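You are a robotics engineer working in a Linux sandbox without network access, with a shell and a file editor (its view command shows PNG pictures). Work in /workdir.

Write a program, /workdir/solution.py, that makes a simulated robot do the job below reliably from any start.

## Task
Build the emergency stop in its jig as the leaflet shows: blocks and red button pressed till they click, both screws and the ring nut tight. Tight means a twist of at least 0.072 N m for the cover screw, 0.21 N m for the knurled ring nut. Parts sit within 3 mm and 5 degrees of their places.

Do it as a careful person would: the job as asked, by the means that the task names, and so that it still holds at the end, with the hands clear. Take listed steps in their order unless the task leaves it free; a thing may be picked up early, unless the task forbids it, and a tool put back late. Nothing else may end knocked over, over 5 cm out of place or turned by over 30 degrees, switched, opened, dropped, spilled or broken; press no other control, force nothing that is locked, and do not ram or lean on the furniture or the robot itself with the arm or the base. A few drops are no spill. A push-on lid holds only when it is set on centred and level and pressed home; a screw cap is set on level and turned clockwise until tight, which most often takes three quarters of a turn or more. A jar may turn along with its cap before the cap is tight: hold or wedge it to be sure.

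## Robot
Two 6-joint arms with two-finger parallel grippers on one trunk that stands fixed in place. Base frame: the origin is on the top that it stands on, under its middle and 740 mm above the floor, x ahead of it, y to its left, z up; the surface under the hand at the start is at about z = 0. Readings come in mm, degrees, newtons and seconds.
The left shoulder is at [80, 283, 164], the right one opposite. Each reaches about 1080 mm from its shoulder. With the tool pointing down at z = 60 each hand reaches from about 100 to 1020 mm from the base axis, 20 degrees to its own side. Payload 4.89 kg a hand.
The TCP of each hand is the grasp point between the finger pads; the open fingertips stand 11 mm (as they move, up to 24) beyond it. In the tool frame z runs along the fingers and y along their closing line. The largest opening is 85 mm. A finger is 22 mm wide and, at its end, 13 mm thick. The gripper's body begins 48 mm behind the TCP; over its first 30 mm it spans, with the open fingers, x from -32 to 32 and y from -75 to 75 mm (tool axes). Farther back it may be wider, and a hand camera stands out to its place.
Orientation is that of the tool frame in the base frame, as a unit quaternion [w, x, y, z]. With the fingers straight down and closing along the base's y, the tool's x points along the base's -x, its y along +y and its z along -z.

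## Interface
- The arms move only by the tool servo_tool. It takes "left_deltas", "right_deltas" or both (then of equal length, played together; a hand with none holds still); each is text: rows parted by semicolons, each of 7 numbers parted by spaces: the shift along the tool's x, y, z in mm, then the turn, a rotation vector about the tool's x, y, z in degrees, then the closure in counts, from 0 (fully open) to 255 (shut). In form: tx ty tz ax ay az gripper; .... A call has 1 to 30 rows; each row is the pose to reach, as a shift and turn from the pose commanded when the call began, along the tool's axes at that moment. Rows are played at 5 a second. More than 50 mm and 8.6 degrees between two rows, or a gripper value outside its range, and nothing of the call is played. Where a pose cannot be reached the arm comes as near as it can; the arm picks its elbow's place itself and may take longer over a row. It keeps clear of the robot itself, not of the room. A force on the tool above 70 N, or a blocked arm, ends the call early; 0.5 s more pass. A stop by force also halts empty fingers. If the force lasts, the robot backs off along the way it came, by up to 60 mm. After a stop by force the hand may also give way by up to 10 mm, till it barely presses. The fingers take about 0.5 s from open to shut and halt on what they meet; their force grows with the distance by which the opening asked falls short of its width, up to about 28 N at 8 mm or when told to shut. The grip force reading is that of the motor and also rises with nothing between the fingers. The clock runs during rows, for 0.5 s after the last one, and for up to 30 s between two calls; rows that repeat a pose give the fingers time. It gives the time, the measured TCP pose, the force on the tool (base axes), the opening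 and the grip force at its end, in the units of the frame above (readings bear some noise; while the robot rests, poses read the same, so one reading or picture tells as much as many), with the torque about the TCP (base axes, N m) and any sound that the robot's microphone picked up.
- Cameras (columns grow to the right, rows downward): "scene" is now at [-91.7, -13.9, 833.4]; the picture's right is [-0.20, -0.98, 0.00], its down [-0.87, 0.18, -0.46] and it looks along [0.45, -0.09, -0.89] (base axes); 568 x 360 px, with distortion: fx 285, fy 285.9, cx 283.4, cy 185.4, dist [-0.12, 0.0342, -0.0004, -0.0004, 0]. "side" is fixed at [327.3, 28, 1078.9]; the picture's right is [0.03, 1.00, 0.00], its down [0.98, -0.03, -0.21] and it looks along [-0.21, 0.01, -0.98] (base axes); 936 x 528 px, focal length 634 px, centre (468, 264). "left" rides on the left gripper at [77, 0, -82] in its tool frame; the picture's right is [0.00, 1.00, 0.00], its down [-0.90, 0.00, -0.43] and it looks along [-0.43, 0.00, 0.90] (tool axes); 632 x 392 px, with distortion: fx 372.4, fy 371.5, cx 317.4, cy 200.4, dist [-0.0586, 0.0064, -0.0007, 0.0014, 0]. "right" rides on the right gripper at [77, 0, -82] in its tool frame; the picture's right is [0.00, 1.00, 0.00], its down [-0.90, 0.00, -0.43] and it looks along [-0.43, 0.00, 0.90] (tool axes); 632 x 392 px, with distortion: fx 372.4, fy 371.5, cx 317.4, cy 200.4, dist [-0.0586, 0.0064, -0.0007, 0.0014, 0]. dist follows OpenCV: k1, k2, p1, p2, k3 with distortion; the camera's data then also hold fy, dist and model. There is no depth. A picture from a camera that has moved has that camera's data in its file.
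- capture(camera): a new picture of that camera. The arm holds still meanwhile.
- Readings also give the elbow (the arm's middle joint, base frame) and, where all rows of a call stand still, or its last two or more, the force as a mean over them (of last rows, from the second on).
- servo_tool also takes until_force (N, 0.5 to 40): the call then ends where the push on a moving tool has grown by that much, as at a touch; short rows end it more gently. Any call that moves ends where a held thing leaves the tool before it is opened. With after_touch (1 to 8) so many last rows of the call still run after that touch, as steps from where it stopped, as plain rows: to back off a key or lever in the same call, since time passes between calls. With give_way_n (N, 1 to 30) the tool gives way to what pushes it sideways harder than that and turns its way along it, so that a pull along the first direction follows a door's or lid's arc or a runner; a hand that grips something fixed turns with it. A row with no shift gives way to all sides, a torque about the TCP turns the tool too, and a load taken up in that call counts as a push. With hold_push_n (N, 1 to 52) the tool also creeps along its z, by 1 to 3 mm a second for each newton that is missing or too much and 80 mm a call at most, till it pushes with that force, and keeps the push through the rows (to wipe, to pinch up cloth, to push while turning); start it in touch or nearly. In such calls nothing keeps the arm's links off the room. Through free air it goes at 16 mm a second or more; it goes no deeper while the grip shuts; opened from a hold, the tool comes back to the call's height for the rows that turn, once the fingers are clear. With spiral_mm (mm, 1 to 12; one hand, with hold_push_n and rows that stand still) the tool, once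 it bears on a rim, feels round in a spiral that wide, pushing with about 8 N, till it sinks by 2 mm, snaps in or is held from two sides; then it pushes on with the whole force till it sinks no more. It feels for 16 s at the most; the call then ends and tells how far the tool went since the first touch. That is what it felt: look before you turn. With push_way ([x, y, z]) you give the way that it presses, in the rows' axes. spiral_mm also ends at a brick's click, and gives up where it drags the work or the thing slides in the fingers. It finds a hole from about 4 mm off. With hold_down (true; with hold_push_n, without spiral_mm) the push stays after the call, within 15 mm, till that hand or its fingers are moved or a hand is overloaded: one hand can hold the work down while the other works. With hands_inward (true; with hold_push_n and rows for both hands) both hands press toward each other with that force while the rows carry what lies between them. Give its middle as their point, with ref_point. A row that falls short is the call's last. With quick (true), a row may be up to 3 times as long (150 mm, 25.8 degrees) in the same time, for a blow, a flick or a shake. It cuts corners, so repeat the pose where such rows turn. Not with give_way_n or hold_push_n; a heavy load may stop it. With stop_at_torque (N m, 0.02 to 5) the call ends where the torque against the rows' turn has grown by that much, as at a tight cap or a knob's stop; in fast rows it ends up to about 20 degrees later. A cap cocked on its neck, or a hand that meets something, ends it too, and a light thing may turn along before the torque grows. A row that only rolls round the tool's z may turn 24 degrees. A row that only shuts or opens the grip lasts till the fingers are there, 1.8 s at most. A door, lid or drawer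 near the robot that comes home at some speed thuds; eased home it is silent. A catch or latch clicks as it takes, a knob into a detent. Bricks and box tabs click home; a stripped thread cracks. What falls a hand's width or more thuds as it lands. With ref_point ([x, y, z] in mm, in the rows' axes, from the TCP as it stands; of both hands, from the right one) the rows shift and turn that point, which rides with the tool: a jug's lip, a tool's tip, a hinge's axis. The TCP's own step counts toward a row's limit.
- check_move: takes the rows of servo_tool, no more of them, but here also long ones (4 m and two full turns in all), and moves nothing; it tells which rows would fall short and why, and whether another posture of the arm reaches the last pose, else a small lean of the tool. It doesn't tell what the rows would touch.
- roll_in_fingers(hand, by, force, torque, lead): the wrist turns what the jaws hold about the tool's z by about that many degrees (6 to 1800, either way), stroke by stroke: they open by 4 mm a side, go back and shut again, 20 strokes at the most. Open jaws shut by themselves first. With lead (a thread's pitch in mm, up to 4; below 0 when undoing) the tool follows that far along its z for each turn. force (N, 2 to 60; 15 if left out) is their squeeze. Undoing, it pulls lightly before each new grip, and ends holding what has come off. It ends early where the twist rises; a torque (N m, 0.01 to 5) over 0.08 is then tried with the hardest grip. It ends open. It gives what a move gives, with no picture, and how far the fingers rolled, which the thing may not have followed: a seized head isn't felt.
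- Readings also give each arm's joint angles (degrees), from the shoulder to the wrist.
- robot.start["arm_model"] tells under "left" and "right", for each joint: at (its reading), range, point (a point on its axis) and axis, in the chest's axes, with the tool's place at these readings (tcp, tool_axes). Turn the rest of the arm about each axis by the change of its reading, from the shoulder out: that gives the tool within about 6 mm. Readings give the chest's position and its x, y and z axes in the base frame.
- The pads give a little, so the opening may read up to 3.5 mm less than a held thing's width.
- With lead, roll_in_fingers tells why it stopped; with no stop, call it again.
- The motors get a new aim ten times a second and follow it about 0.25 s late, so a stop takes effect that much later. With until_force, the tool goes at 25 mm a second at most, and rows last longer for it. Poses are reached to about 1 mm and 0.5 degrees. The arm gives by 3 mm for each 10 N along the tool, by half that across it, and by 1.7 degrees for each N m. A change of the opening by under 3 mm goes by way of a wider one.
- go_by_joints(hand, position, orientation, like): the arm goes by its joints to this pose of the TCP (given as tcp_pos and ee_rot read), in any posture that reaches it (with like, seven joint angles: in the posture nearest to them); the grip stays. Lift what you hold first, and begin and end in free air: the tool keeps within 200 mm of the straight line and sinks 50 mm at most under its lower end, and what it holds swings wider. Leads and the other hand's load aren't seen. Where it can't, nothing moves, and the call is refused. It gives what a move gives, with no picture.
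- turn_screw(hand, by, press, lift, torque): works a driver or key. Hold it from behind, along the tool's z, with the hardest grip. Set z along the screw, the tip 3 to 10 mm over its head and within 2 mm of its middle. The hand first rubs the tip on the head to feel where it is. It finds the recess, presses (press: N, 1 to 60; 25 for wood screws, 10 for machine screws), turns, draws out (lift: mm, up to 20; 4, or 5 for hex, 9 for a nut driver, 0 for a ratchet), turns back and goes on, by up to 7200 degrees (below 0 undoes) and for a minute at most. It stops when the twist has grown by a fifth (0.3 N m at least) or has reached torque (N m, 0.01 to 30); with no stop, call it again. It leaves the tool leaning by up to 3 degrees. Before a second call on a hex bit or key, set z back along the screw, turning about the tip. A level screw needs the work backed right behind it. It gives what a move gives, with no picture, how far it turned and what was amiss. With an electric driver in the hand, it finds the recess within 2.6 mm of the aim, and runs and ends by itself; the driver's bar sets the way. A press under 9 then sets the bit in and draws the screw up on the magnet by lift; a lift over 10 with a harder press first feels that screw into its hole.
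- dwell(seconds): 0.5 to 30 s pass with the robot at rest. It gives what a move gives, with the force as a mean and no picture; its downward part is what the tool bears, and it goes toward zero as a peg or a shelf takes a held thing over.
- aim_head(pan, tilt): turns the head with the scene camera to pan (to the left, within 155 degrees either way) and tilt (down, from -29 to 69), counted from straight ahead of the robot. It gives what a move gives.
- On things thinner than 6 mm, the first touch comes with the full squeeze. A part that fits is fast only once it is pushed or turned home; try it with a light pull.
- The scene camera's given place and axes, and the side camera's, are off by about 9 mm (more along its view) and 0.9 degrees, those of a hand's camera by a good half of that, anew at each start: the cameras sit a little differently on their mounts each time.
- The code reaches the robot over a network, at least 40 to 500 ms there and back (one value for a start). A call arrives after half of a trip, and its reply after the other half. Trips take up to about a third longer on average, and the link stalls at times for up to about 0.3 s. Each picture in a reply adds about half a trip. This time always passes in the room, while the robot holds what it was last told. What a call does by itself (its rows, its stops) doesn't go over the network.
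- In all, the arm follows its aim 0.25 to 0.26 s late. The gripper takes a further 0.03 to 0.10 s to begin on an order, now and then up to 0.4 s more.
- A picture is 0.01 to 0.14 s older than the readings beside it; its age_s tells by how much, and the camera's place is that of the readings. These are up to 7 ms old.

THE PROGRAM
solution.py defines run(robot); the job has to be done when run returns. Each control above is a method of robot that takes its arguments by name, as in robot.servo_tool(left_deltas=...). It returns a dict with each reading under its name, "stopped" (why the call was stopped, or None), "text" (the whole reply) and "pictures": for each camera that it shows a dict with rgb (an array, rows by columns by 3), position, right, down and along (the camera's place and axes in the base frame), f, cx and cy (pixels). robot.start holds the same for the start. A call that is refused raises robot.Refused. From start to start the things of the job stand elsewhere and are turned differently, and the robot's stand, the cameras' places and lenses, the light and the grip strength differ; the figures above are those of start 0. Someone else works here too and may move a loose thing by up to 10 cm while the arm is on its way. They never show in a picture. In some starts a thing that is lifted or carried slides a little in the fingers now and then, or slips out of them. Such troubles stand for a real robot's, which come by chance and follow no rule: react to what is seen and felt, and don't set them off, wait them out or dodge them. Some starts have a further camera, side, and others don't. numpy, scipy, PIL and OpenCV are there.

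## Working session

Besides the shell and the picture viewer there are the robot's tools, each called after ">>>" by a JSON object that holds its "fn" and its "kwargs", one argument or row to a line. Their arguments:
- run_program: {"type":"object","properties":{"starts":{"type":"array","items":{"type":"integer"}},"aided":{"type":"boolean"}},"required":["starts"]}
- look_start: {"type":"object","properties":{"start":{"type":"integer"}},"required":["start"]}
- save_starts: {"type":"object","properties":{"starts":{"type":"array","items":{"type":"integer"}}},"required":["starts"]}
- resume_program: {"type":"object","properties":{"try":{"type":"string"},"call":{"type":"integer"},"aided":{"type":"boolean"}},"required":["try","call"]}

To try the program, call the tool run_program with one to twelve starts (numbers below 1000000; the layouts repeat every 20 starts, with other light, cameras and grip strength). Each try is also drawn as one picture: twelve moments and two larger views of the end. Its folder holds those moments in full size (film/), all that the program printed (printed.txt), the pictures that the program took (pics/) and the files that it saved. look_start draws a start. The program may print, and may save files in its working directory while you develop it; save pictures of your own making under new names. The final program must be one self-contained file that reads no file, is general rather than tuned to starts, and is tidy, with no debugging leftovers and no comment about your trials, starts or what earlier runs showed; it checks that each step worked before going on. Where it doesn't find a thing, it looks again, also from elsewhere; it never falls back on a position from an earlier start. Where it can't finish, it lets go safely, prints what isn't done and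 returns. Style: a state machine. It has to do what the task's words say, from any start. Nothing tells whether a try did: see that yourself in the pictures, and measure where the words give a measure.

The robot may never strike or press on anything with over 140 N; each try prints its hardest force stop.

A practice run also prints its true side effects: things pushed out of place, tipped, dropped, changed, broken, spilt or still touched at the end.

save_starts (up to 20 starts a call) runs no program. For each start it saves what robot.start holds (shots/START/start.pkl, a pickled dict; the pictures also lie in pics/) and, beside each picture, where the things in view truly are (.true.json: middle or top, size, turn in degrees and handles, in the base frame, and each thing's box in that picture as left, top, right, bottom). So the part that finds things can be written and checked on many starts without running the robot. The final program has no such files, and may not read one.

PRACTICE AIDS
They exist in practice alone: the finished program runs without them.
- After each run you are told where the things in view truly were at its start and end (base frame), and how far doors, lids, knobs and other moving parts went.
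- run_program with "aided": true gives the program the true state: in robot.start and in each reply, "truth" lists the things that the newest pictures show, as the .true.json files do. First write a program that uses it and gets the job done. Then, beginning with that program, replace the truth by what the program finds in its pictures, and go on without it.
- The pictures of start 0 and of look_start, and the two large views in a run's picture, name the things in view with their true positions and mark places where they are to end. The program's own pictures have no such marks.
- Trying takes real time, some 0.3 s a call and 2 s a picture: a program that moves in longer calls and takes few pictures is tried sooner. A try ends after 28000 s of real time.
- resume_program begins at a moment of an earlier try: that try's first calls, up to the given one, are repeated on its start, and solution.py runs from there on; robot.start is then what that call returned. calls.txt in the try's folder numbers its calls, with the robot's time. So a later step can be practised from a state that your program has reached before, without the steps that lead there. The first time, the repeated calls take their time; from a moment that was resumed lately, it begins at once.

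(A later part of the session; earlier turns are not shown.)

```bash
cd /workdir; cat src/j_job.py dev/harness.py dev/droptest.py dev/testB.py
```

```text
# --------------------------------------------------------------------- job

class Step(Enum):
    SURVEY = "finding the jig"
    CALIBRATE = "calibrating the hand cameras"
    INVENTORY = "finding the parts"
    FIRST_CONTACT = "the first contact block"
    SECOND_CONTACT = "the second contact block"
    TERMINAL = "the terminal block"
    PRESS_BLOCKS = "pressing the blocks home"
    COVER = "the cover"
    FIRST_SCREW = "setting in the first screw"
    RUN_FIRST_SCREW = "running the first screw down"
    SECOND_SCREW = "setting in the second screw"
    RUN_SECOND_SCREW = "running the second screw down"
    TIGHTEN_FIRST_SCREW = "tightening the first screw"
    TIGHTEN_SECOND_SCREW = "tightening the second screw"
    RETURN_DRIVER = "putting the screwdriver back"
    RING = "the legend ring"
    NUT = "setting on the ring nut"
    TIGHTEN_NUT = "tightening the ring nut"
    BUTTON = "the red button"
    INSPECT = "the last look at the switch"
    DONE = "done"


STEPS = list(Step)
PARTS = {   # name: (shape, seat)
    "first contact block": (CONTACT, Seat(upright(9, 0, 10, 90), rim=6, hover=52, push=12, clicks=True)),
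    "second contact block": (CONTACT, Seat(upright(-9, 0, 10, 90), rim=6, hover=52, push=12, clicks=True)),
    "terminal block": (TERMINAL, Seat(upright(31, 0, 10, 90), rim=6, hover=52, push=12, clicks=True)),
    "cover": (COVER, Seat(upright(z=30), rim=4, hover=40, push=10)),
    "first screw": (SCREW, Seat(upright(49, 0, 24), rim=40, hover=54, push=3, thread=10, slack=8)),
    "second screw": (SCREW, Seat(upright(-49, 0, 24), rim=40, hover=54, push=3, thread=10, slack=8)),
    "legend ring": (RING, Seat(upright(z=64), rim=16, hover=32, push=4, slides=True)),
    "ring nut": (NUT, Seat(upright(z=68), rim=12, hover=28, push=5, thread=4.5, slides=True)),
    "red button": (BUTTON, Seat(upright(z=67.5), rim=12.5, hover=28, push=16, clicks=True)),
}
BLOCKS = (CONTACT, TERMINAL)
ATTEMPTS = 4
FINGER_TWIST, NUT_TWIST = 0.07, 0.32
RUN_DOWN = 2070.0       # so far the fingers turn a screw; then its head is too low for them


class Job:
    """The state machine: a step that fails is tried again after the hands have been made safe."""

    def __init__(self, robot):
        self.jig, self.case = Thing("jig", JIG), Thing("case", CASE)
        self.tray, self.driver = Thing("tray", TRAY), Thing("screwdriver", DRIVER)
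        self.parts = {name: Thing(name, shape) for name, (shape, _) in PARTS.items()}
        self.rig = Rig(robot, [self.jig, self.case, self.tray, self.driver, *self.parts.values()])
        self.scout = Scout(self.rig)
        self.hands = Hands(self.rig, self.scout, self.case)
        self.screwdriver, self.views = None, []
        self.step = Step.SURVEY

    @property
    def actions(self):
        """For each step: the method that does it and its arguments."""
        return {
            Step.SURVEY: (self.survey,),
            Step.CALIBRATE: (self.calibrate,),
            Step.INVENTORY: (self.inventory,),
            Step.FIRST_CONTACT: (self.fit, "first contact block"),
            Step.SECOND_CONTACT: (self.fit, "second contact block"),
            Step.TERMINAL: (self.fit, "terminal block"),
            Step.PRESS_BLOCKS: (self.press_blocks,),
            Step.COVER: (self.fit, "cover"),
            Step.FIRST_SCREW: (self.fit, "first screw"),
            Step.RUN_FIRST_SCREW: (self.run_down, "first screw"),
            Step.SECOND_SCREW: (self.fit, "second screw"),
            Step.RUN_SECOND_SCREW: (self.run_down, "second screw"),
            Step.TIGHTEN_FIRST_SCREW: (self.tighten_screw, "first screw"),
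            Step.TIGHTEN_SECOND_SCREW: (self.tighten_screw, "second screw"),
            Step.RETURN_DRIVER: (self.return_driver,),
            Step.RING: (self.fit, "legend ring"),
            Step.NUT: (self.fit, "ring nut"),
            Step.TIGHTEN_NUT: (self.tighten_nut,),
            Step.BUTTON: (self.fit, "red button"),
            Step.INSPECT: (self.inspect,),
        }

    def act(self):
        """Does the work of the present step."""
        action, *arguments = self.actions[self.step]
        action(*arguments)

    def run(self):
        try:
            self.work()
        except OutOfTime:
            print("The job takes too long.")
            self.make_safe()
        self.withdraw()
        if self.step is Step.DONE:
            print("The emergency stop is built.")
        else:
            print("Not done: " + ", ".join(step.value for step in STEPS[STEPS.index(self.step):-1]) + ".")

    def work(self):
        failures = Counter()
        while self.step is not Step.DONE and failures[self.step] < ATTEMPTS:
            try:
                self.act()
            except Failed as failure:
                print(f"Trouble with {self.step.value}: {failure}")
                failures[self.step] += 1
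                self.make_safe()
                if isinstance(failure, Missing):
                    failure.part.lose(failure.part.middle)
                    self.step = next(s for s, a in self.actions.items() if a == (self.fit, failure.part.name))
            else:
                self.step = STEPS[STEPS.index(self.step) + 1]

    def make_safe(self):
        """Empties the hands: what they hold goes back to where it was taken."""
        for arm in self.rig.arms.values():
            try:
                if arm.load and arm.load.thing is self.driver:
                    self.screwdriver.put_back()
                elif arm.load:
                    self.hands.put_away(arm)
            except Failed as failure:
                print(f"Trouble with emptying the {arm.hand} hand: {failure}")

    def withdraw(self):
        """Lets go of everything and takes the hands up, clear of the work."""
        for arm in self.rig.arms.values():
            try:
                if arm.load:
                    arm.touch(arm.aim.at_height(0))
                    self.hands.let_go(arm)
                arm.opening = max(arm.opening, 30.0)
                if arm.aim.p[2] < 250:
                    arm.go(arm.aim.at_height(250))
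            except Failed as failure:
                print(f"Trouble with withdrawing the {arm.hand} hand: {failure}")

    # The steps.

    def survey(self):
        for arm in self.rig.arms.values():
            arm.line(arm.aim.at_height(430), 40)
        self.views = []
        for view in self.scout.overviews():
            self.views.append(view)
            if len(self.views) >= 4 and self.scout.spot(self.views, self.jig) and self.place_leaflet(15.0):
                self.rig.floor, self.jig.doubt = 70.0, 15.0
                return
        raise Failed("the jig or the leaflet is nowhere to be seen")

    def place_leaflet(self, doubt):
        pose = find_leaflet(self.views, self.jig)
        if pose is not None:
            back = pose.turned(180 * UP, pose.apply(LEAFLET.solids[0].z1 * UP))
            self.rig.things[:] = [t for t in self.rig.things if t.shape is not LEAFLET]
            self.rig.things += [Thing("leaflet", LEAFLET, side, doubt=doubt) for side in (pose, back)]
        return pose is not None

    def calibrate(self):
        (self.jig.pose, ways), (_, others) = [self.scout.calibrate(arm, self.jig) for arm in self.rig.arms.values()]
        (one, _), (other, _) = max(zip(ways, others), key=lambda pair: pair[0][1] + pair[1][1])
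        self.case.pose = one.turned(wrap(other.yaw - one.yaw) / 2 * UP).shifted((other.p - one.p) / 2)
        self.jig.doubt = 0.0

    def inventory(self):
        self.place_leaflet(5.0)
        things = [t for t in (self.tray, self.driver, *self.parts.values()) if t.shape is not SCREW]
        for thing in things:
            if thing.pose is None:
                self.scout.spot(self.views, thing)
        for thing in things:
            if thing.pose is None:
                self.scout.locate(thing)
        screws = [t for t in self.parts.values() if t.shape is SCREW]
        for view in self.scout.closeups(self.tray.middle):
            if all([screw.pose is not None or self.scout.spot([view], screw, self.tray.middle) for screw in screws]):
                break
        self.rig.floor, self.views = 0.0, []

    def fit(self, name):
        """Takes a part, sets it into its place and lets go."""
        part, seat = self.parts[name], PARTS[name][1]
        if part.fitted:
            if part.shape in BLOCKS:
                self.hands.press_home(part)
            return self.check_seated(name)
        if part.pose is None:
            self.scout.locate(part)
        yaws = range(0, 360, int(part.shape.period) or 30)
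        seats = [(self.case.pose @ seat.pose @ upright(yaw=yaw), 0.0) for yaw in yaws]
        if not part.shape.period and not seat.thread:       # lettering keeps its direction if it can
            seats = [(q, 60.0) for q, _ in seats] + [(Pose(seats[0][0].p, turn(part.pose.yaw * UP)), 0.0)]
        arm = self.hands.fetch(part, ending_at([(q.raised(seat.thread + 1), c) for q, c in seats], seat.thread > 0))
        yaw = (self.case.pose.inv() @ arm.load.end @ arm.load.pose).yaw - seat.pose.yaw
        self.hands.insert(arm, seat, seat.pose @ upright(yaw=yaw - wrap(yaw, 180) if part.shape.period else yaw))
        try:
            self.hands.let_go(arm)
        finally:
            part.pose, part.doubt, part.fitted = self.case.pose @ seat.pose, 0.0, True
        if not seat.thread:
            self.check_seated(name, arm)

    def check_seated(self, name, arm=None):
        """Looks whether a part stands at the height of its seat."""
        part = self.parts[name]
        covers = [self.case] + [t for t in self.parts.values() if t.fitted and t is not part]
        for view in itertools.chain([arm.look()] if arm else [], self.scout.closeups(part.middle, (170, 220))):
            height, agreement = fit_height(view, part.shape, part.pose, covers)
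            if agreement > 0.45 and abs(height) < 2:
                return
        raise Failed(f"the {name} is not seen in its seat")

    def press_blocks(self):
        """Setting a block in can unlatch its neighbour, so each one is pressed once more."""
        for part in reversed(self.parts.values()):
            if part.shape in BLOCKS:
                self.hands.press_home(part)

    def run_down(self, name):
        screw = self.parts[name]
        self.hands.screw_down(screw, screw.pose.apply(66 * UP), 9, 0.8, RUN_DOWN, FINGER_TWIST)

    def tighten_screw(self, name):
        heads = {n: seat.pose.apply(44 * UP) for n, (shape, seat) in PARTS.items() if shape is SCREW}
        if self.screwdriver is None:
            self.screwdriver = Screwdriver(self.hands, self.driver, self.case.pose.apply(list(heads.values())))
        self.screwdriver.tighten(heads[name])

    def return_driver(self):
        self.screwdriver.put_back()

    def tighten_nut(self):
        nut = self.parts["ring nut"]
        if not self.hands.screw_down(nut, nut.pose.apply(29 * UP), 32, 1.5, 6 * 360, NUT_TWIST):
            raise Failed("the ring nut does not get tight")

    def inspect(self):
        for name in ("cover", "red button"):
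            self.check_seated(name)


def run(robot):
    Job(robot).run()


# ---- development harness
import pickle,time,traceback,os,sys
np.set_printoptions(precision=1,suppress=True,linewidth=200)
LOG=open('log.txt','w'); T0=time.time(); N=[0]; PIC=[0]; JOB=[None]; TRUTH={}
def log(*a):
    import builtins; builtins.print(*a,file=LOG,flush=True)
_print=print
def print(*a): _print(*a); log('PRINT',*a)
def tyaw(q): return round(bearing((turn(-swing(-UP,q.R[:,2]))@q.R@DOWNWARD)[:,0]))
def extra(o):
    skip=('left_','right_','chest','head','t:','left joints','right joints','taken','truth')
    return ' | '.join(l[:260] for l in o['text'].split('\n') if l and not l.startswith(skip))
_call=Rig.call
def call(self,control,**kw):
    N[0]+=1
    try: o=_call(self,control,**kw)
    except Blocked as e: log('  REFUSED',e,kw); raise
    h=kw.get('hand') or kw.get('camera') or next((h for h in SIDE if h+'_deltas' in kw),None)
    if control=='capture':
        PIC[0]+=1; a=self.arms[h]
        pickle.dump(dict(hand=h,picture=o['pictures'][h],truth=o.get('truth'),mount=(a.mount.p,a.mount.R),load=a.load and (a.load.thing.name,a.load.pose.p,a.load.pose.R),readings={k:v for k,v in self.readings.items() if k not in('pictures','truth','arm_model')}),open(f'p{PIC[0]:03d}.pkl','wb'))
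        TRUTH['now']=o.get('truth') or []
        log(f'  #{N[0]} pic p{PIC[0]:03d} {h}')
    elif h:
        a=self.arms[h]; q=a.pose; opt={k:v for k,v in kw.items() if not k.endswith('deltas') and k not in('hand','push_way')}
        log(f"  #{N[0]} t{o['t']:.0f} {control[:5]} {h[0]} n{kw.get(h+'_deltas','').count(';')+1} {q.p} y{tyaw(q)} l{lean_of(q):.1f} F{a.force} w{a.width} g{a.read('gripper_force'):.0f}",opt or '',extra(o))
    return o
Rig.call=call
NAMES={'contact':'contact block','terminal':'terminal block','cover':'switch cover','screw ':'cover screw','ring nut':'nut','legend':'legend','button':'button','screwdriver':'driver'}
def truth_of(name,near):
    key=next((v for k,v in NAMES.items() if k in name+' '),name)
    C=[t for t in TRUTH.get('now',[]) if key in t['name'] and not(key=='screw' and 'driver' in t['name'])]
    if not C: return ''
    t=min(C,key=lambda t:norm(np.array(t['centre'])-near)); return f"TRUE {np.array(t['centre'])} y{t['yaw']} t{t.get('tilt')} err {near-np.array(t['centre'])}"
def wrapfn(owner,name,after):
    f=getattr(owner,name) if owner else globals()[name]
    def g(*a,**k):
        r=f(*a,**k); after(r,*a,**k); return r
    if owner: setattr(owner,name,g)
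    else: globals()[name]=g
def _spot(r,self,views,thing,near=None): log(' spot',thing.name,r and (thing.middle,round(thing.pose.yaw),round(thing.pose.tilt)))
wrapfn(Scout,'spot',_spot)
def _finds(r,self,views,thing,near=None):
    if near is None or r==[] and False: log('  finds',thing.name,[(round(f.overlap,2),round(f.agreement,2)) for f in r[:3]])
wrapfn(Scout,'finds',_finds)
def _conf(r,self,view,thing): log(' confirm',thing.name,thing.pose and f'{thing.middle} y{thing.pose.yaw:.1f} t{thing.pose.tilt:.0f} {truth_of(thing.name,thing.middle)}')
wrapfn(Scout,'confirm',_conf)
wrapfn(Scout,'examine',lambda r,self,thing: log(' examine',thing.name,thing.pose and f'{thing.middle} y{thing.pose.yaw:.1f} t{thing.pose.tilt:.0f} {truth_of(thing.name,thing.middle)}'))
wrapfn(Scout,'neighbour_moved',lambda r,*a: r and log(' NEIGHBOUR MOVED'))
def _held(r,view,shape,pose,search):
    t=view.arm.load.thing; w=view.tool@r[0]
    log(f' held {t.name} d{r[0].apply(shape.middle)-pose.apply(shape.middle)} rot{rotvec_of(r[0].R@pose.R.T)} a{r[1]:.2f} at{r[0].p} tilt {w.tilt:.1f}',truth_of(t.name,w.apply(shape.middle)))
wrapfn(None,'fit_held',_held)
wrapfn(None,'fit_height',lambda r,*a: log(f' height {r[0]:.1f} a{r[1]:.2f}'))
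wrapfn(Hands,'line_up',lambda r,self,arm,*a: log(" case",np.round(r.p-self.case.pose.p,2).tolist(),round(r.yaw-self.case.pose.yaw,2)))
def _grip(g,arms,thing,*a): log(' grip',thing.name,g and f'{g.arm.hand} y{tyaw(g.tool)} l{lean_of(g.tool):.0f} w{g.width} o{g.opening} c{g.cost:.0f} end {g.end.p} y{tyaw(g.end)} l{lean_of(g.end):.0f}')
wrapfn(None,'choose_grip',_grip)
wrapfn(Screwdriver,'effort',lambda r,self,arm: log(f' twist {r[0]:.3f} wt {r[1]:.1f} tip {arm.load.pose.p}',[t['yaw'] for t in self.rig.readings.get('truth',[]) if 'cover screw' in t['name']]))
wrapfn(Scout,'calibrate',lambda r,self,arm,jig: log(' calib',arm.hand,arm.mount.p,r[0].p,[(round(q.yaw,1),round(a,2)) for q,a in r[1]]))
_succeeds=succeeds
def succeeds(move,*a):
    try: move(*a)
    except Blocked as e: log('  blocked:',e); return False
    return True
SHAPES=dict(JIG=JIG,CASE=CASE,TRAY=TRAY,CONTACT=CONTACT,TERMINAL=TERMINAL,COVER=COVER,SCREW=SCREW,RING=RING,NUT=NUT,BUTTON=BUTTON,DRIVER=DRIVER,LEAFLET=LEAFLET)
CLASSES=[Pose,Solid,Shape,Thing,View,Load,Arm,Rig,Scout,Hands,Screwdriver,Job]
class Pk(pickle.Pickler):
    def persistent_id(s,o):
        for k,v in SHAPES.items():
            if o is v: return k
        for c in CLASSES:
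            if o is c: return c.__name__
        if isinstance(o,type(JOB[0].act)): return repr(o.__name__)
        if isinstance(o,Step): return 'Step.'+o.name
        if o is JOB[0].rig.robot: return 'robot'
def load_job(f,robot):
    class U(pickle.Unpickler):
        def persistent_load(s,k): return robot if k=='robot' else eval(k)
    return U(open(f,'rb')).load()
_act=Job.act
def act(self):
    log(f"STEP {self.step.name} call {N[0]} t{self.rig.readings['t']:.0f} real {time.time()-T0:.0f}")
    if self.step.name==globals().get('STOP_AT'): raise SystemExit
    if not self.views:
        r=self.rig.readings; self.rig.readings={k:v for k,v in r.items() if k!='pictures'}
        Pk(open(f'job_{N[0]:04d}_{self.step.name}.pkl','wb')).dump(self)
    _act(self)
Job.act=act
def run(robot):
    if globals().get('RESUME'):
        job=load_job(RESUME,robot); job.rig.readings.update(robot.start); job.rig.deadline=robot.start['t']+1500; [a.take_aim() for a in job.rig.arms.values()]; N[0]=int(os.path.basename(RESUME).split('_')[1])
    else: job=Job(robot); pickle.dump(robot.start,open('start.pkl','wb'))
    JOB[0]=job; job.rig.deadline=min(job.rig.deadline,2300)
    if globals().get('FROM_STEP'): job.step=Step[FROM_STEP]
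    try: job.run()
    except SystemExit: pass
    except Exception: log(traceback.format_exc()); _print(traceback.format_exc()[-400:])
    log(f"END call {N[0]} t{job.rig.readings['t']:.0f} real {time.time()-T0:.0f}")
_press=Hands.press_in
def press_in(self,arm,seat,bottom):
    l=arm.load; goal=self.case.pose@seat.pose; e0=(arm.pose@l.pose).p-goal.p
    r=_press(self,arm,seat,bottom); e=(arm.pose@l.pose).p-goal.p
    log(f' TAP {l.thing.name} {r} from {e0} to {e} tool{arm.pose.R.T@(e*(1-UP))}')
    return r
Hands.press_in=press_in

# ---- test of the recovery: the fingers open on the way
import random
DROPS=Counter(); RND=[None]
_follow=Arm.follow
def follow(self,corners):
    if self.load and DROPS[self.load.thing.name]<PLAN.get(self.load.thing.name,0) and ARMED[0]:
        poses=[q for a,b in zip(corners,corners[1:]) for q in self.between(a,b,32)]
        if len(poses)>2 and RND[0].random()<0.8:
            thing=self.load.thing; DROPS[thing.name]+=1
            k=RND[0].randrange(1,len(poses)); 
            if k>8: self.play(poses[:k-6]); poses=poses[k-6:]; k=6
            a=self.rows(poses[:k]); self.opening=self.load.width+14; b=self.rows(poses[k:k+2]); self.opening=0
            self.rig.call('servo_tool',**{self.hand+'_deltas':a+'; '+b}); self.take_aim()
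            self.load=None; thing.lose(self.pose.p); log('FORCED DROP',thing.name,self.pose.p)
            raise Dropped('forced '+thing.name)
    _follow(self,corners)
Arm.follow=follow
ARMED=[True]
_insert=Hands.insert
def insert(self,arm,seat,place):
    name=arm.load.thing.name
    if seat.slides and DROPS[name]>=PLAN.get(name,0) and not DROPS['spiral'+name]:
        DROPS['spiral'+name]=1
        arm.travel((self.case.pose @ place @ arm.load.pose.inv()).raised(seat.hover))
        for k in range(TRIALS.get(name,0)):
            end=self.line_up(arm)@place@arm.load.pose.inv(); off=(1.8+0.3*k)*toward(RND[0].random()*360)
            clear=end.raised(seat.rim+3); arm.line(clear.shifted(off)); bottom=end.p[2]+seat.thread
            if not self.press_in(arm,seat,bottom):
                t=self.rig.readings['t']; r=self.slide_in(arm,seat,bottom); log('SPIRAL',name,r,off,arm.pose.p-end.p,arm.force,round(self.rig.readings['t']-t))
            else: r=True
            if r and seat.thread and k==TRIALS[name]-1: return
            arm.draw_up(clear.p[2]); arm.line(arm.aim.at_height(end.p[2]+seat.hover),6)
    _insert(self,arm,seat,place)
Hands.insert=insert
def work(self):
    RND[0]=random.Random(int(1000*abs(self.rig.readings['left_tcp_pos'][0]))+int(self.rig.readings['pictures']['left']['rgb'].sum()))
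    for name in ORDER:
        self.step=Step[name] if name!='DRIVER' else Step.TIGHTEN_FIRST_SCREW
        for k in range(6):
            try:
                if name=='DRIVER':
                    log('STEP DRIVER call',N[0])
                    heads=[seat.pose.apply(44*UP) for shape,seat in PARTS.values() if shape is SCREW]
                    self.screwdriver=self.screwdriver or Screwdriver(self.hands,self.driver,self.case.pose.apply(heads))
                    arm=self.screwdriver.hold(); arm.travel(turning_poses(arm,self.case.pose.apply(heads[0])+FROM_BEHIND.p,tool_spheres(HANDLE))[0][0].raised(26))
                else: self.act()
                break
            except Failed as failure:
                print(f"Trouble with {name}: {failure}"); ARMED[0]=False; self.make_safe(); ARMED[0]=True
        else: print('GAVE UP',name); return
    self.step=Step.DONE
Job.work=work
ORDER='SURVEY CALIBRATE INVENTORY COVER RING NUT BUTTON'.split()
PLAN={'switch':0,'cover':1,'legend ring':1,'ring nut':1,'red button':1}
TRIALS={'legend ring':2,'ring nut':3}
```

```bash
cd /workdir; cat src/e_motion.py src/c_kin.py
```

```text
# ------------------------------------------------------------------ motion

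FREE_GAP = 14.0     # kept from things on the way between two places
PARKED_GAP = 40.0   # kept between the arms on top of what the robot itself asks for
TIME_LIMIT = 2700.0


@dataclass(eq=False)
class Load:
    """A thing in the fingers, its pose in the tool frame and its width."""
    thing: Thing
    pose: Pose
    width: float
    end: Pose = None        # the tool's pose where the thing is to go
    before: object = None   # the load as the other hand had it, if it was passed on


def tool_spheres(opening, load=None):
    spheres = gripper_spheres(opening)
    if load is None:
        return spheres
    centres, radii = load.thing.shape.spheres
    return join([spheres, (load.pose.apply(centres), radii)])


def arms_gap(a, b, between_hands=25.0):
    """By how much two arms (sphere groups) are farther apart than the robot asks for."""
    links_a, links_b = join(a[:3]), join(b[:3])
    return np.min([gap(links_a, links_b) - 48, gap(links_a, b[3]) - 25,
                   gap(a[3], links_b) - 25, gap(a[3], b[3]) - between_hands], axis=0)


class Arm:
    """One arm: its readings, the pose it was last sent to (aim), and its moves."""

    def __init__(self, rig, hand):
        self.rig, self.hand = rig, hand
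        start = rig.readings
        self.base = np.add(start["arm_model"][hand]["point"][0], start["chest position"])
        self.aim, self.aim_doubt = self.pose, 1.0
        self.mount = self.pose.inv() @ camera_pose(start["pictures"][hand])
        self.opening, self.load = 85.0, None

    def read(self, name):
        return np.array(self.rig.readings[f"{self.hand}_{name}"], float)

    @property
    def pose(self):
        return Pose(self.read("tcp_pos"), Rotation.from_quat(np.roll(self.read("ee_rot"), -1)).as_matrix())

    @property
    def force(self):
        return self.read("contact_force")

    @property
    def width(self):
        return float(self.read("width"))

    @property
    def partner(self):
        return self.rig.arms[OTHER[self.hand]]

    # What the arm takes up, and how much room it has.

    def skeleton(self, poses):
        return Skeleton(self.hand, self.base, np.array([q.p for q in poses]), np.array([q.R for q in poses]))

    def tool(self):
        return tool_spheres(max(self.width, self.opening), self.load)

    def body(self, poses=None, tool=None):
        return self.skeleton(poses or [self.pose]).spheres(tool or self.tool())

    def own_room(self, poses, tool):
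        """By how much each gap to the arm itself, the mast and the walls exceeds its least (poses x kinds)."""
        bones = self.skeleton(poses)
        upper, fore, wrist, hand = bones.spheres(tool)
        centres, radii = whole = join([upper, fore, wrist, hand])
        walls = np.minimum(centres - ROOM[0], ROOM[1] - centres).min(-1) - radii
        post = column(self.partner.base)
        return np.c_[np.where(bones.reachable, 500, -500), gap(wrist, upper) - 45, gap(hand, upper) - 22,
                     gap(hand, fore) - 10, gap(whole, MAST) - 12, gap(hand, post) - 25,
                     gap(join([fore, wrist]), post) - 48, walls[:, len(upper[1]):].min(1)]

    def bench_room(self, poses, tool, without=()):
        """The least gap to the bench and the things on it, for each pose."""
        centres, radii = spheres = join(self.body(poses, tool)[1:])
        lowest = (centres[..., 2] - radii).min(1)
        gaps = [lowest - self.rig.floor]
        for thing in self.rig.standing():
            if thing not in without and thing.top + 60 > lowest.min():
                gaps.append(thing.gap(spheres) - thing.doubt)
        return np.min(gaps, axis=0)

    def room(self, poses, tool):
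        return np.c_[self.own_room(poses, tool), self.bench_room(poses, tool) - FREE_GAP,
                     arms_gap(self.body(poses, tool), self.partner.body())]

    def stations(self, heights, roll):
        """Upright poses round the arm's base, with its last joint at this angle."""
        spots = [pointing_down(self.base * (1 - UP) + radius * toward(angle) + z * UP)
                 for z in heights for radius in (290, 390, 490, 590) for angle in range(-140, 141, 20)]
        return [pointing_down(q.p, heading + roll) for q, heading in zip(spots, self.skeleton(spots).heading)]

    def lookouts(self, target, distance, aside=0.0):
        """Roomy poses from which the camera sees the target that far ahead (and aside), nearest first."""
        poses = [pointing_down(0 * UP, yaw, lean) for lean in (0, -15, 15) for yaw in range(0, 360, 30)]
        poses = [q.shifted(target - (q @ self.mount).apply([aside, -0.06 * distance, distance])) for q in poses]
        tool = self.tool()
        room = np.c_[self.own_room(poses, tool), self.bench_room(poses, tool) - FREE_GAP].min(1)
        costs = [self.aim.angle_to(q) + 10 * (180 - q.tilt) + 8 * max(30 - r, 0) for q, r in zip(poses, room)]
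        return [poses[i] for i in np.argsort(costs) if room[i] > 5]

    def view_of(self, picture):
        links = [(c[0], r) for c, r in self.body()[:3] + self.partner.body()]
        feet = beads(self.base * (1 - UP), self.partner.base * (1 - UP), 64, 2)
        return View(picture, self, join(links + [feet, MAST, MAST_BAR.spheres()]))

    def look(self):
        return self.view_of(self.rig.call("capture", camera=self.hand)["pictures"][self.hand])

    # Paths.

    def between(self, a, b, step, angle=8.0):
        """Poses after a up to b, turning the way that the last joint can go."""
        bones = self.skeleton([a, b])
        leans, yaws = [swing(-UP, q.R[:, 2]) for q in (a, b)], []
        for q, lean, rough in zip((a, b), leans, bones.heading + bones.roll):
            yaws.append(rough + wrap(bearing((turn(-lean) @ q.R @ DOWNWARD)[:, 0]) - rough))
        count = max(1, math.ceil(norm(b.p - a.p) / step),
                    math.ceil((norm(leans[1] - leans[0]) + abs(yaws[1] - yaws[0])) / angle))
        share = np.arange(1, count + 1)[:, None] / count
        axes = turn(leans[0] + share * (leans[1] - leans[0])) @ turn((yaws[0] + share * (yaws[1] - yaws[0])) * UP)
        return [Pose(p, R @ DOWNWARD) for p, R in zip(a.p + share * (b.p - a.p), axes)]

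    def route(self, goal, tool):
        """The corners of a clear way to the goal: a lazy search over a grid of stations."""
        ends = [self.aim, goal]
        end_room = self.room(ends, tool)
        if end_room[1].min() < -FREE_GAP:
            raise Blocked(f"the {self.hand} arm has no room at its goal")
        lifts = [(end.at_height(z), np.minimum(room, 0)) for end, room in zip(ends, end_room)
                 for z in (end.p[2] + 40, 200, 270, 340, 430, 540, 650) if z > end.p[2]]
        rolls = np.clip(self.skeleton(ends).roll, -150, 150)
        grid = [q for roll in rolls for q in self.stations((220, 340, 480, 650), roll)]
        nodes = ends + [q for q, _ in lifts] + grid
        room = self.room(nodes, tool)
        least = np.vstack([end_room] + [r for _, r in lifts] + [0 * room[-len(grid):]])
        keep = np.flatnonzero((room >= np.minimum(least, 0) - 1).all(1))
        nodes, least = [nodes[i] for i in keep], np.minimum(room[keep], 0) - 1.5
        bones = self.skeleton(nodes)
        places = np.c_[bones.p, 1.5 * bones.roll, 2 * bones.heading, 100 * bones.R[:, :, 2]]
        costs, clear = norm(places[:, None] - places) + 60, set()
        for _ in range(400):
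            before = dijkstra(costs, indices=1, return_predecessors=True)[1]
            way = [0]
            while way[-1] not in (1, -9999):
                way.append(before[way[-1]])
            if way[-1] != 1:
                break
            for i, j in zip(way, way[1:]):
                if (i, j) not in clear:
                    poses = [nodes[i]] + self.between(nodes[i], nodes[j], 16, 6)
                    if (np.abs(np.diff(self.skeleton(poses).roll)).max() > 40
                            or (self.room(poses, tool) < np.minimum(least[i], least[j])).any()):
                        costs[i, j] = costs[j, i] = 0
                        break
                    clear.add((i, j))
            else:
                return [nodes[i] for i in way]
        raise Blocked(f"the {self.hand} arm finds no clear way")

    # Moves.

    def rows(self, poses):
        closure = int(round(np.clip(3 * (85 - self.opening), 0, 255)))
        steps = [self.aim.inv() @ q for q in poses]
        return "; ".join(" ".join(f"{v:.2f}" for v in (*d.p, *rotvec_of(d.R))) + f" {closure}" for d in steps)

    def send(self, poses, **options):
        """Plays one call's worth of poses; tells whether it was stopped on the way."""
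        reply = self.rig.call("servo_tool", **{f"{self.hand}_deltas": self.rows(poses)}, **options)
        goal, here = poses[-1], self.pose
        self.aim_doubt += 0.02 + (norm(goal.p - self.aim.p) / 200) ** 2
        stopped = bool(reply["stopped"]) or "out of reach" in reply["text"]
        if stopped or "hold_push_n" in options:
            self.take_aim()
        elif norm(self.force) < 2:
            trust = self.aim_doubt / (self.aim_doubt + 1)
            self.aim_doubt *= 1 - trust
            self.aim = goal.turned(trust * rotvec_of(here.R @ goal.R.T)).shifted(trust * (here.p - goal.p))
        else:
            self.aim = goal
        self.check_load()
        return stopped

    def take_aim(self):
        """After a call that steered by itself: the aim is the pose without the arm's give."""
        here = self.pose
        give = here.R.T @ self.force * vec(0.15, 0.15, 0.3) * (norm(self.force) > 2)
        self.aim, self.aim_doubt = here.shifted(-here.R @ give), 2.0

    def check_load(self):
        if self.load and self.opening == 0 and self.width < 0.35 * self.load.width:
            thing, self.load = self.load.thing, None
            thing.lose(self.pose.p)
            raise Dropped(f"the {thing.name} has left the {self.hand} hand")

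    def play(self, poses, **options):
        while poses:
            count = 1
            while count < min(30, len(poses)) and self.aim.angle_to(poses[count]) < 165:
                count += 1
            if self.send(poses[:count], **options):
                return True
            poses = poses[count:]
        return False

    def line(self, goal, step=25.0, rest=0):
        """Straight to the goal, through free air."""
        if self.play(self.between(self.aim, goal, step) + [goal] * rest):
            raise Blocked(f"the {self.hand} arm was stopped short of its goal")

    def touch(self, goal, force=3.0, step=4.0):
        """Slowly toward the goal; tells whether something was met first."""
        return self.play(self.between(self.aim, goal, step), until_force=force)

    def settle(self, goal, within=0.8):
        """To the goal, correcting until the reading agrees with it."""
        if norm(self.aim.p - goal.p) > 1 or self.aim.angle_to(goal) > 0.5:
            self.line(goal, 10)
        for _ in range(6):
            error = self.pose.p - goal.p
            if norm(error) < within:
                break
            self.line(self.aim.shifted(-0.6 * error))

    def go(self, goal):
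        """To the goal by a clear way."""
        self.follow(self.route(goal, self.tool()))

    def follow(self, corners):
        poses = [q for a, b in zip(corners, corners[1:]) for q in self.between(a, b, 32 if self.load else 45)]
        if self.play(poses + corners[-1:] * 2):
            raise Blocked(f"the {self.hand} arm was stopped on its way")

    def travel(self, goal, onward=()):
        """To the goal, once the other arm has left room there and at the onward poses."""
        self.make_room([goal, *onward])
        try:
            corners = self.route(goal, self.tool())
        except Blocked:
            over = [end.at_height(max(end.p[2], 270)) for end in (self.aim, goal)]
            self.make_room([goal, *onward, *over, *self.between(*over, 150, 60)])
            corners = self.route(goal, self.tool())
        self.follow(corners)

    def draw_up(self, z):
        """Straight up to this height, yielding sideways so that a wedged load does not lift what it is in."""
        if norm(self.force[:2]) < 2:
            return self.line(self.aim.at_height(z), 6)
        self.play(self.between(self.aim, self.aim.at_height(z), 2), give_way_n=1.5)
        self.take_aim()
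        self.line(self.aim.at_height(z), 6)

    def back_off(self, distance):
        self.line(self.aim.shifted(-distance * self.aim.R[:, 2]))

    def open(self, opening):
        self.opening = opening
        self.send([self.aim] * 3)

    def parking(self, body):
        """Where this arm can stand clear of the other one's body (at several poses), best first."""
        spots = self.stations((430, 650), float(np.clip(self.skeleton([self.aim]).roll[0], -120, 120)))
        tool = self.tool()
        fits = np.c_[self.own_room(spots, tool), self.bench_room(spots, tool) - 2 * FREE_GAP].min(1) > 5
        spots = [self.aim] + [q for q, ok in zip(spots, fits) if ok]
        (centres, radii), *rest = self.body(spots, tool)
        fixed = len(column(self.base)[1])
        mine = [(centres[:, fixed:], radii[fixed:]), *rest]
        gaps = np.min([arms_gap(mine, [(c[i], r) for c, r in body]) for i in range(len(body[0][0]))], axis=0)
        costs = np.array([norm(q.p - self.aim.p) for q in spots]) - 20 * np.minimum(gaps, 2 * PARKED_GAP)
        if gaps[0] > PARKED_GAP:
            costs[0] = -np.inf
        return [(spots[i], gaps[i]) for i in np.argsort(costs) if gaps[i] > 0]

    def make_room(self, poses):
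        """Parks the other arm where it leaves room for this one at these poses."""
        other = self.partner
        for attempt in range(2):
            for spot, _ in other.parking(self.body([self.aim] + poses))[:4]:
                if spot is other.aim or succeeds(other.go, spot):
                    return
            if attempt == 0 and not any(succeeds(self.go, q) for q, _ in self.parking(other.body())[1:4]):
                break
        raise Blocked(f"the {other.hand} arm cannot get out of the way")


def succeeds(move, *arguments):
    try:
        move(*arguments)
    except Blocked:
        return False
    return True


class Rig:
    """The robot, its latest readings and what is known of the bench."""

    def __init__(self, robot, things):
        self.robot, self.readings, self.things = robot, dict(robot.start), things
        self.floor = 300.0      # the hands stay above this until the bench has been seen
        self.clicks, self.deadline = 0, self.readings["t"] + TIME_LIMIT
        self.arms = {hand: Arm(self, hand) for hand in SIDE}

    def call(self, control, **arguments):
        if self.readings["t"] > self.deadline:
            self.deadline = math.inf
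            raise OutOfTime
        try:
            reply = getattr(self.robot, control)(**arguments)
        except self.robot.Refused as refusal:
            raise Blocked(f"{control} was refused: {refusal}") from refusal
        self.readings.update(reply)
        self.clicks += any(sound in str(reply.get("heard")) for sound in ("snap", "click"))
        return reply

    def holder(self, thing):
        return next((arm for arm in self.arms.values() if arm.load and arm.load.thing is thing), None)

    def standing(self):
        """The things whose place is known and that are in no hand."""
        return [t for t in self.things if t.pose is not None and not self.holder(t)]

# ------------------------------------------------- arm model and obstacles

SIDE = {"left": 1, "right": -1}
OTHER = {"left": "right", "right": "left"}
UPPER_ARM, FOREARM, WRIST_STEP, TOOL_LENGTH = 425.0, 392.0, 100.0, 242.0
UPPER_ARM_OFFSET, FOREARM_OFFSET, WRIST_OFFSET = 138.0, 7.0, 134.0
ROLL_LIMIT = 172.0
ROOM = (vec(-300, -745, -100), vec(715, 745, 1300))


def fingertip(opening):
    """How far the fingertips stand beyond the TCP."""
    return float(np.interp(opening, [0, 20, 42, 58, 72, 85], [24, 24.2, 22.3, 19.5, 15.8, 11]))


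def gripper_spheres(opening):
    """The gripper with its camera as spheres in the tool frame."""
    tip, pad = fingertip(opening), opening / 2
    chains = [beads([0, 0, -140], [0, 0, -95], 40, 3), beads([0, 0, -70], [0, 0, -70], 30, 1),
              beads([40, 0, -110], [79, 0, -92], 19, 3), beads([-42, 0, -102], [-42, 0, -82], 20, 2)]
    for s in BOTH:
        chains += [beads([0, s * 30, -68], [0, s * 58, -74], 20, 3),
                   beads([0, s * 60, -58], [0, s * 62, -44], 17, 2),
                   beads([0, s * (pad + 17), tip - 42], [0, s * (pad + 24), tip - 52], 15, 2)]
        for x in BOTH:
            chains += [beads([4.5 * x, s * (pad + 6.5), tip - 6.5], [4.5 * x, s * (pad + 7.5), tip - 30], 6.5, 4),
                       beads([10 * x, s * (pad + 1), tip - 1], [10 * x, s * (pad + 12), tip - 1], 1, 2)]
    return join(chains)


MAST = join([beads([0, 0, 20], [0, 0, 60], 50, 2), beads([0, 0, 100], [-160, 0, 780], 30, 24),
             beads([-150, 0, 850], [-150, 0, 850], 130, 1)])
MAST_BAR = Solid(93, 113, 109, 25, x=-30)


def column(base):
    return beads(base - 120 * UP, base + 15 * UP, 62, 4)


class Skeleton:
    """One arm with its elbow up, for a row of tool poses (p: n x 3, R: n x 3 x 3)."""

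    def __init__(self, hand, base, p, R):
        s, z_tool = SIDE[hand], R[:, :, 2]
        self.base, self.p, self.R = base, p, R
        self.wrist3 = p - TOOL_LENGTH * z_tool
        d = self.wrist3 - base
        radius = np.hypot(d[:, 0], d[:, 1])
        heading = np.arctan2(d[:, 1], d[:, 0]) + s * np.arcsin(np.minimum(WRIST_OFFSET / radius, 1))
        ahead = np.c_[np.cos(heading), np.sin(heading), 0 * heading]
        self.aside = s * np.c_[np.sin(heading), -np.cos(heading), 0 * heading]
        step = unit(s * np.cross(self.aside, z_tool))
        self.wrist2 = self.wrist3 - WRIST_STEP * step
        self.wrist1 = self.wrist2 - WRIST_OFFSET * self.aside
        out, up = ((self.wrist1 - base) * ahead).sum(1), self.wrist1[:, 2] - base[2]
        span = np.clip(np.hypot(out, up), 40, UPPER_ARM + FOREARM)
        shoulder = np.arctan2(out, up) - np.arccos(np.clip(
            (span**2 + UPPER_ARM**2 - FOREARM**2) / (2 * span * UPPER_ARM), -1, 1))
        self.elbow = base + UPPER_ARM * (np.sin(shoulder)[:, None] * ahead + np.cos(shoulder)[:, None] * UP)
        self.heading = np.degrees(heading)
        self.roll = np.degrees(np.arctan2((np.cross(step, R[:, :, 0]) * z_tool).sum(1),
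                                          -(step * R[:, :, 0]).sum(1)))
        self.reachable = ((radius > WRIST_OFFSET + 25) & (span > 135) & (span < 805)
                          & (np.degrees(shoulder) > -90) & (np.abs(self.roll) < ROLL_LIMIT)
                          & (np.abs(self.heading) < 160) & (np.abs((self.aside * z_tool).sum(1)) < 0.9))

    def spheres(self, tool):
        """Groups of spheres: column and upper arm, forearm, wrist, gripper."""
        side, base, z_tool = self.aside, np.broadcast_to(self.base, self.p.shape), self.R[:, :, 2]
        upper = join([column(base), beads(base + 50 * side, base + 152 * side, 62, 4),
                      beads(base + UPPER_ARM_OFFSET * side, self.elbow + UPPER_ARM_OFFSET * side, 52, 11)])
        fore = join([beads(self.elbow + 25 * side, self.elbow + 148 * side, 58, 4),
                     beads(self.elbow + FOREARM_OFFSET * side, self.wrist1 + FOREARM_OFFSET * side, 41, 12),
                     beads(self.wrist1 - 14 * side, self.wrist1 + 50 * side, 42, 3)])
        step = unit(self.wrist3 - self.wrist2)
        wrist = join([beads(self.wrist2 - 50 * side, self.wrist2, 42, 2),
                      beads(self.wrist2 - 12 * step, self.wrist3, 42, 4),
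                      beads(self.wrist3 - 20 * z_tool, self.wrist3 + 75 * z_tool, 42, 4)])
        gripper = (self.p[:, None] + tool[0] @ self.R.transpose(0, 2, 1), tool[1])
        return upper, fore, wrist, gripper
```

```bash
cd /workdir; ls -d */ | head -20; cat lg.sh; cat dev/cases.py; cat /tmp/t4.py; cat dev/loadjob.py; ls runs 2>/dev/null | tail -3
```

```text
dev/
pics/
runs/
shots/
src/
start0/
v/
#!/bin/bash
# lg.sh run_start FROM TO [width]: compact log
sed -n "/STEP $2 /,/STEP ${3:-ZZZ} /p" /workdir/runs/$1/log.txt | grep -v -E ' n1 .*g[0-9]+ *$| pic p| dwell ' | sed -e 's/the force on the tool changed by as much as was asked.*/F/; s/stopped in row/st/; s/  */ /g; s/until_force/uf/' -e "s/{'by.*}//; s/the twist at the wrist rose.*/TWIST/; s/fingers rolled/rolled/; s/ servo / /; s/'hold_push_n'/hp/; s/'stop_at_torque'/sat/" | cut -c1-${4:-220}
# all examine calls of aided runs, with the truth
exec(open('/workdir/dev/lib.py').read()); exec(open('/workdir/dev/loadjob.py').read())
NAMES={'contact':'contact block','terminal':'terminal block','cover':'switch cover','screwdriver':'driver','screw':'cover screw','ring nut':'nut','legend':'legend','button':'button'}
def cases(pattern):
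    for f in sorted(glob.glob(f'/workdir/runs/{pattern}/log.txt')):
        d=os.path.dirname(f); pics=[]; call=0; step=None
        for l in open(f):
            m=re.match(r'STEP (\w+) call (\d+)',l)
            if m and os.path.exists(f'{d}/job_{int(m[2]):04d}_{m[1]}.pkl'): step=f'{d}/job_{int(m[2]):04d}_{m[1]}.pkl'
            m=re.search(r'pic (p\d+)',l)
            if m: pics.append(f'{d}/{m[1]}.pkl')
            m=re.match(r' spot (.*) \(array\(\[(.*)\]\), (\S+), (\S+)\)',l)
            if m: spot=(np.array(m[2].split(','),float),float(m[3]),float(m[4])); pics=[]
            m=re.match(r' examine (.*?) (None|\[)',l)
            if m and step and len(pics)==3: yield dict(job=step,name=m[1],pics=pics,spot=spot,old=l.strip()[:90])
            if m: pics=[]
def thing_of(job,name): return job.driver if name=='screwdriver' else job.parts[name]
def true_of(views,name,near):
    key=next(v for k,v in NAMES.items() if k in name)
    C=[t for v in views for t in (v.truth or []) if key in t['name']]
    return min(C,key=lambda t:norm(np.array(t['centre'])-near)) if C else None
def prepare(c):
    job=load_job(c['job']); thing=thing_of(job,c['name'])
    for a in job.rig.arms.values(): a.load=None
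    views=[job_view(job,p) for p in c['pics']]
    p,yaw,tilt=c['spot']; rest=resting(thing.shape,turn(yaw*UP)@turn((0,tilt,0))); thing.pose=rest.shifted(p-rest.apply(thing.shape.middle)); thing.fitted=False
    return job,thing,views
exec(open('/workdir/dev/cases.py').read())
C=list(cases('0[34]*')); seen=Counter(); part=int(sys.argv[1]); out=[]
for c in C:
    key=(c['job'].split('/')[3],c['name']); seen[key]+=1
    if seen[key]<=3: out.append(c)
for c in out[part::2]:
    try: job,thing,views=prepare(c)
    except Exception as e: print('skip',c['job'],e); continue
    t=time.time(); finders=[job.scout.finder(v,thing) for v in views]
    middle,shape=thing.middle,thing.shape
    rough=[(fd,f) for fd in finders for f in fd.finds(middle,110)+[fd.again(thing)] if f.overlap>0.4 and norm(f.pose.apply(shape.middle)-middle)<70]
    flat=[replace(f,pose=f.pose.turned(yaw*UP,f.pose.apply(shape.middle)),likely=min(f.likely,0)) for _,f in rough if f.overlap>0.6 for yaw in range(0,360,90 if shape.period and f.pose.tilt>5 else 360)]
    A=sorted([seen_by_all(finders,f) for f in flat],key=lambda f:-f.score); B=sorted(leaning_finds(finders,rough),key=lambda f:-f.score)
    T=true_of(views,c['name'],middle)
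    def d(F):
        if not F: return '-'
        f=F[0]; m=f.pose.apply(shape.middle); return f"{'C' if f.credible(shape) else ' '} o{f.overlap:.2f} a{f.agreement:.2f} t{f.pose.tilt:3.0f} z{m[2]:3.0f}"+(f" e{norm(m-T['centre']):4.0f}" if T else '')
    print(f"{c['job'].split('/')[3][:3]}_{c['job'].split('/')[3][9:]:3} {c['name'][-10:]:10} {c['pics'][0][-8:-4]} old {'None' if 'None' in c['old'] else 'ok  '} | {d(A):32}| {d(B):32}| {T and (T.get('tilt'),T['centre'][2])} {time.time()-t:.0f}s",flush=True)
def load_job(f):
    d=os.path.dirname(f); robot=Fake(pickle.load(open(d+'/start.pkl','rb')))
    class U(pickle.Unpickler):
        def persistent_load(s,k): return robot if k=='robot' else eval(k)
    job=U(open(f,'rb')).load(); job.rig.deadline=1e9; robot.now.update(job.rig.readings); return job
def job_view(job,f):
    o=pickle.load(open(f,'rb')); job.rig.readings.update(o['readings']); a=job.rig.arms[o['hand']]
    v=a.view_of(o['picture']); v.truth=o.get('truth'); return v
043_start5
043_start8
043_start9
```

```bash
cd /workdir; for d in runs/043_*; do awk -v d=$d '/confirm legend ring/{ if ($0 ~ /t0 /) {split($0,a,"["); split(a[2],b,"]"); n=split(b[1],c," "); if (c[3]<6) {print d, substr($0,1,130); k=7}} } k>0 && /servo/ && !/pic/ {gsub(/  +/," "); print "    " substr($0,1,110); k--}' $d/log.txt; done | head -60; cat dev/lib.py | head -40
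```

```text
runs/043_start12  confirm legend ring [151.  -67.8   2. ] y0.2 t0 TRUE [151. -68.   2.] y78.0 t180 err [ 0.   0.2 -0. ]
     #285 t717 servo r n19 [150.9 -68.6 21. ] y-90 l0.2 F[-0.4 0.1 -0.5] w72.5 g0 {'until_force': 4} 
     #286 t718 servo r n1 [150.4 -67.7 21.3] y-90 l0.2 F[-0.4 0.4 -0.4] w72.5 g0 
     #287 t720 servo r n3 [151.4 -67.4 21.4] y-90 l0.2 F[-0.2 -0.5 -0.5] w52.9 g33 
     #288 t721 servo r n5 [150.9 -67.9 67.6] y-90 l0.2 F[ 0.2 -0.6 0.4] w52.9 g33 
     #289 t725 servo r n11 [130.2 49.6 116.8] y-90 l0.2 F[-0.1 0. 0.2] w52.3 g32 
     #291 t726 servo r n1 [130.9 53.1 105. ] y-90 l0.6 F[-1.3 -0.1 -0.3] w52.3 g32 
     #292 t730 servo r n16 [131. 53. 90.6] y-90 l0.6 F[-0.5 0.9 1.7] w52.3 g32 {'until_force': 4} stopped in row 1
runs/043_start14  confirm legend ring [142.3  28.7   2. ] y0.0 t0 TRUE [142.  29.   2.] y99.0 t180 err [ 0.3 -0.3 -0. ]
     #107 t294 servo l n19 [142.4 28.2 22.1] y60 l0.2 F[-0.1 0. -0.3] w72.3 g0 {'until_force': 4} 
     #108 t296 servo l n3 [142.6 27.5 27.7] y60 l0.1 F[-1.2 2.5 15.6] w0.0 g33 
     #109 t298 servo l n3 [142.6 27.5 27.7] y60 l0.1 F[ 0.3 -0.3 -0.1] w72.7 g0 
     #110 t300 servo l n3 [141.6 29.2 94.7] y60 l0.1 F[ 0.4 0.2 -0.2] w72.7 g0 
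     #111 t306 servo l n21 [142.5 28.8 95.1] y-105 l0.3 F[ 0. -0.2 0.5] w72.7 g0 
     #112 t308 servo l n4 [142.4 28.9 95.6] y-120 l0.3 F[-0.6 0.4 0.1] w72.7 g0 
runs/043_start14  confirm legend ring [139.1  29.3   2. ] y0.0 t0 TRUE [139.  29.   2.] y99.0 t180 err [ 0.1  0.3 -0. ]
     #114 t314 servo l n19 [139.1 29.5 21.2] y-120 l0.3 F[ 0.5 -0.5 -0.1] w72.7 g0 {'until_force': 4} 
     #115 t315 servo l n3 [139.2 29.4 22.2] y-120 l0.1 F[-0.5 -0.4 2.9] w53.1 g43 
     #116 t317 servo l n5 [138.8 29.7 66.3] y-120 l0.0 F[ 0.4 0.5 -0.2] w53.1 g43 
     #117 t320 servo l n11 [130.7 151. 117.6] y-120 l0.0 F[-0.3 0.6 0.1] w53.1 g43 
     #119 t321 servo l n1 [131.7 149.2 104.9] y-120 l0.7 F[0.3 0.2 0.8] w53.1 g42 
     #120 t323 servo l n16 [132.1 148.7 102. ] y-120 l0.7 F[0.4 0.1 0.9] w53.1 g43 {'until_force': 4} stopped in r
     #121 t328 servo l n2 [132. 149.9 85.9] y-120 l1.1 F[0.7 0.5 0.3] w53.1 g43 {'hold_push_n': 4, 'spiral_mm': 3}
import glob,os,json,pickle,time,sys
for f in sorted(glob.glob('/workdir/src/*.py'))+['/workdir/dev/truth.py']: exec(compile(open(f).read(),f,'exec'))
np.set_printoptions(precision=2,suppress=True,linewidth=170)
class Fake:
    """Kinematic stand-in for the robot."""
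    class Refused(Exception): pass
    def __init__(s,start):
        s.start=start; s.now=dict(start); s.n=0; s.rows=0
    def servo_tool(s,**kw):
        s.n+=1
        for h in SIDE:
            if h+'_deltas' in kw:
                rows=np.array([r.split() for r in kw[h+'_deltas'].split(';')],float); s.rows+=len(rows)
                P=[Pose(vec(0,0,0),np.eye(3))]+[Pose(r[:3],turn(r[3:6])) for r in rows]
                for a,b in zip(P,P[1:]): assert norm(a.p-b.p)<50 and a.angle_to(b)<8.6,(norm(a.p-b.p),a.angle_to(b))
                q=Pose(np.array(s.now[h+'_tcp_pos']),Rotation.from_quat(np.roll(s.now[h+'_ee_rot'],-1)).as_matrix())@P[-1]
                s.now[h+'_tcp_pos']=list(q.p); s.now[h+'_ee_rot']=list(np.roll(Rotation.from_matrix(q.R).as_quat(),1)); s.now[h+'_width']=85-rows[-1,6]/3
        s.now['stopped']=None; s.now['text']=''
        return dict(s.now)
def start_truth(s):
    T=[]
    for f in glob.glob(f'/workdir/shots/{s}/pics/*.true.json'): T+=json.load(open(f))['things']
    return T
def tyaw(q): return round(bearing((turn(-swing(-UP,q.R[:,2]))@q.R@DOWNWARD)[:,0]))
def rundir(s): return glob.glob(f'/workdir/runs/03[012]_start{s}')[0]
DRV={2:(57,198,78),3:(256,-220,-103),8:(31,228,77),11:(99,131,89),15:(265,-199,-99),16:(81,238,72),17:(23,206,63)}
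LEAF={2:(-196,-12,90),8:(-177,-96,90),16:(-174,49,86),17:(-189,82,94)}
def load_rig(s):
    st=pickle.load(open(rundir(s)+'/start.pkl','rb')); T=start_truth(s)
    if s in DRV: T.append(dict(name='driver',centre=[*DRV[s][:2],15],yaw=DRV[s][2]))
    if s in LEAF: T.append(dict(name='leaflet',centre=[*LEAF[s][:2],133],yaw=LEAF[s][2]))
    rig=Rig(Fake(st),true_things(T)); rig.floor=0; rig.dir=rundir(s)
    f=f'/workdir/dev/mount{s}.pkl'
    rig.good={h:Pose(*v) for h,v in pickle.load(open(f,'rb')).items()} if os.path.exists(f) else None
    return rig
def load_view(rig,name):
    o=pickle.load(open(name if '/' in name else f'{rig.dir}/{name}.pkl','rb')); rig.readings.update(o['readings']); a=rig.arms[o['hand']]; a.opening=0
    v=a.view_of(o['picture']); v.truth=o.get('truth'); return v
def overlay(v,items,sc=2,box=None,blind=False):
    im=v.rgb[:,:,::-1].astype(np.uint8).copy()
```

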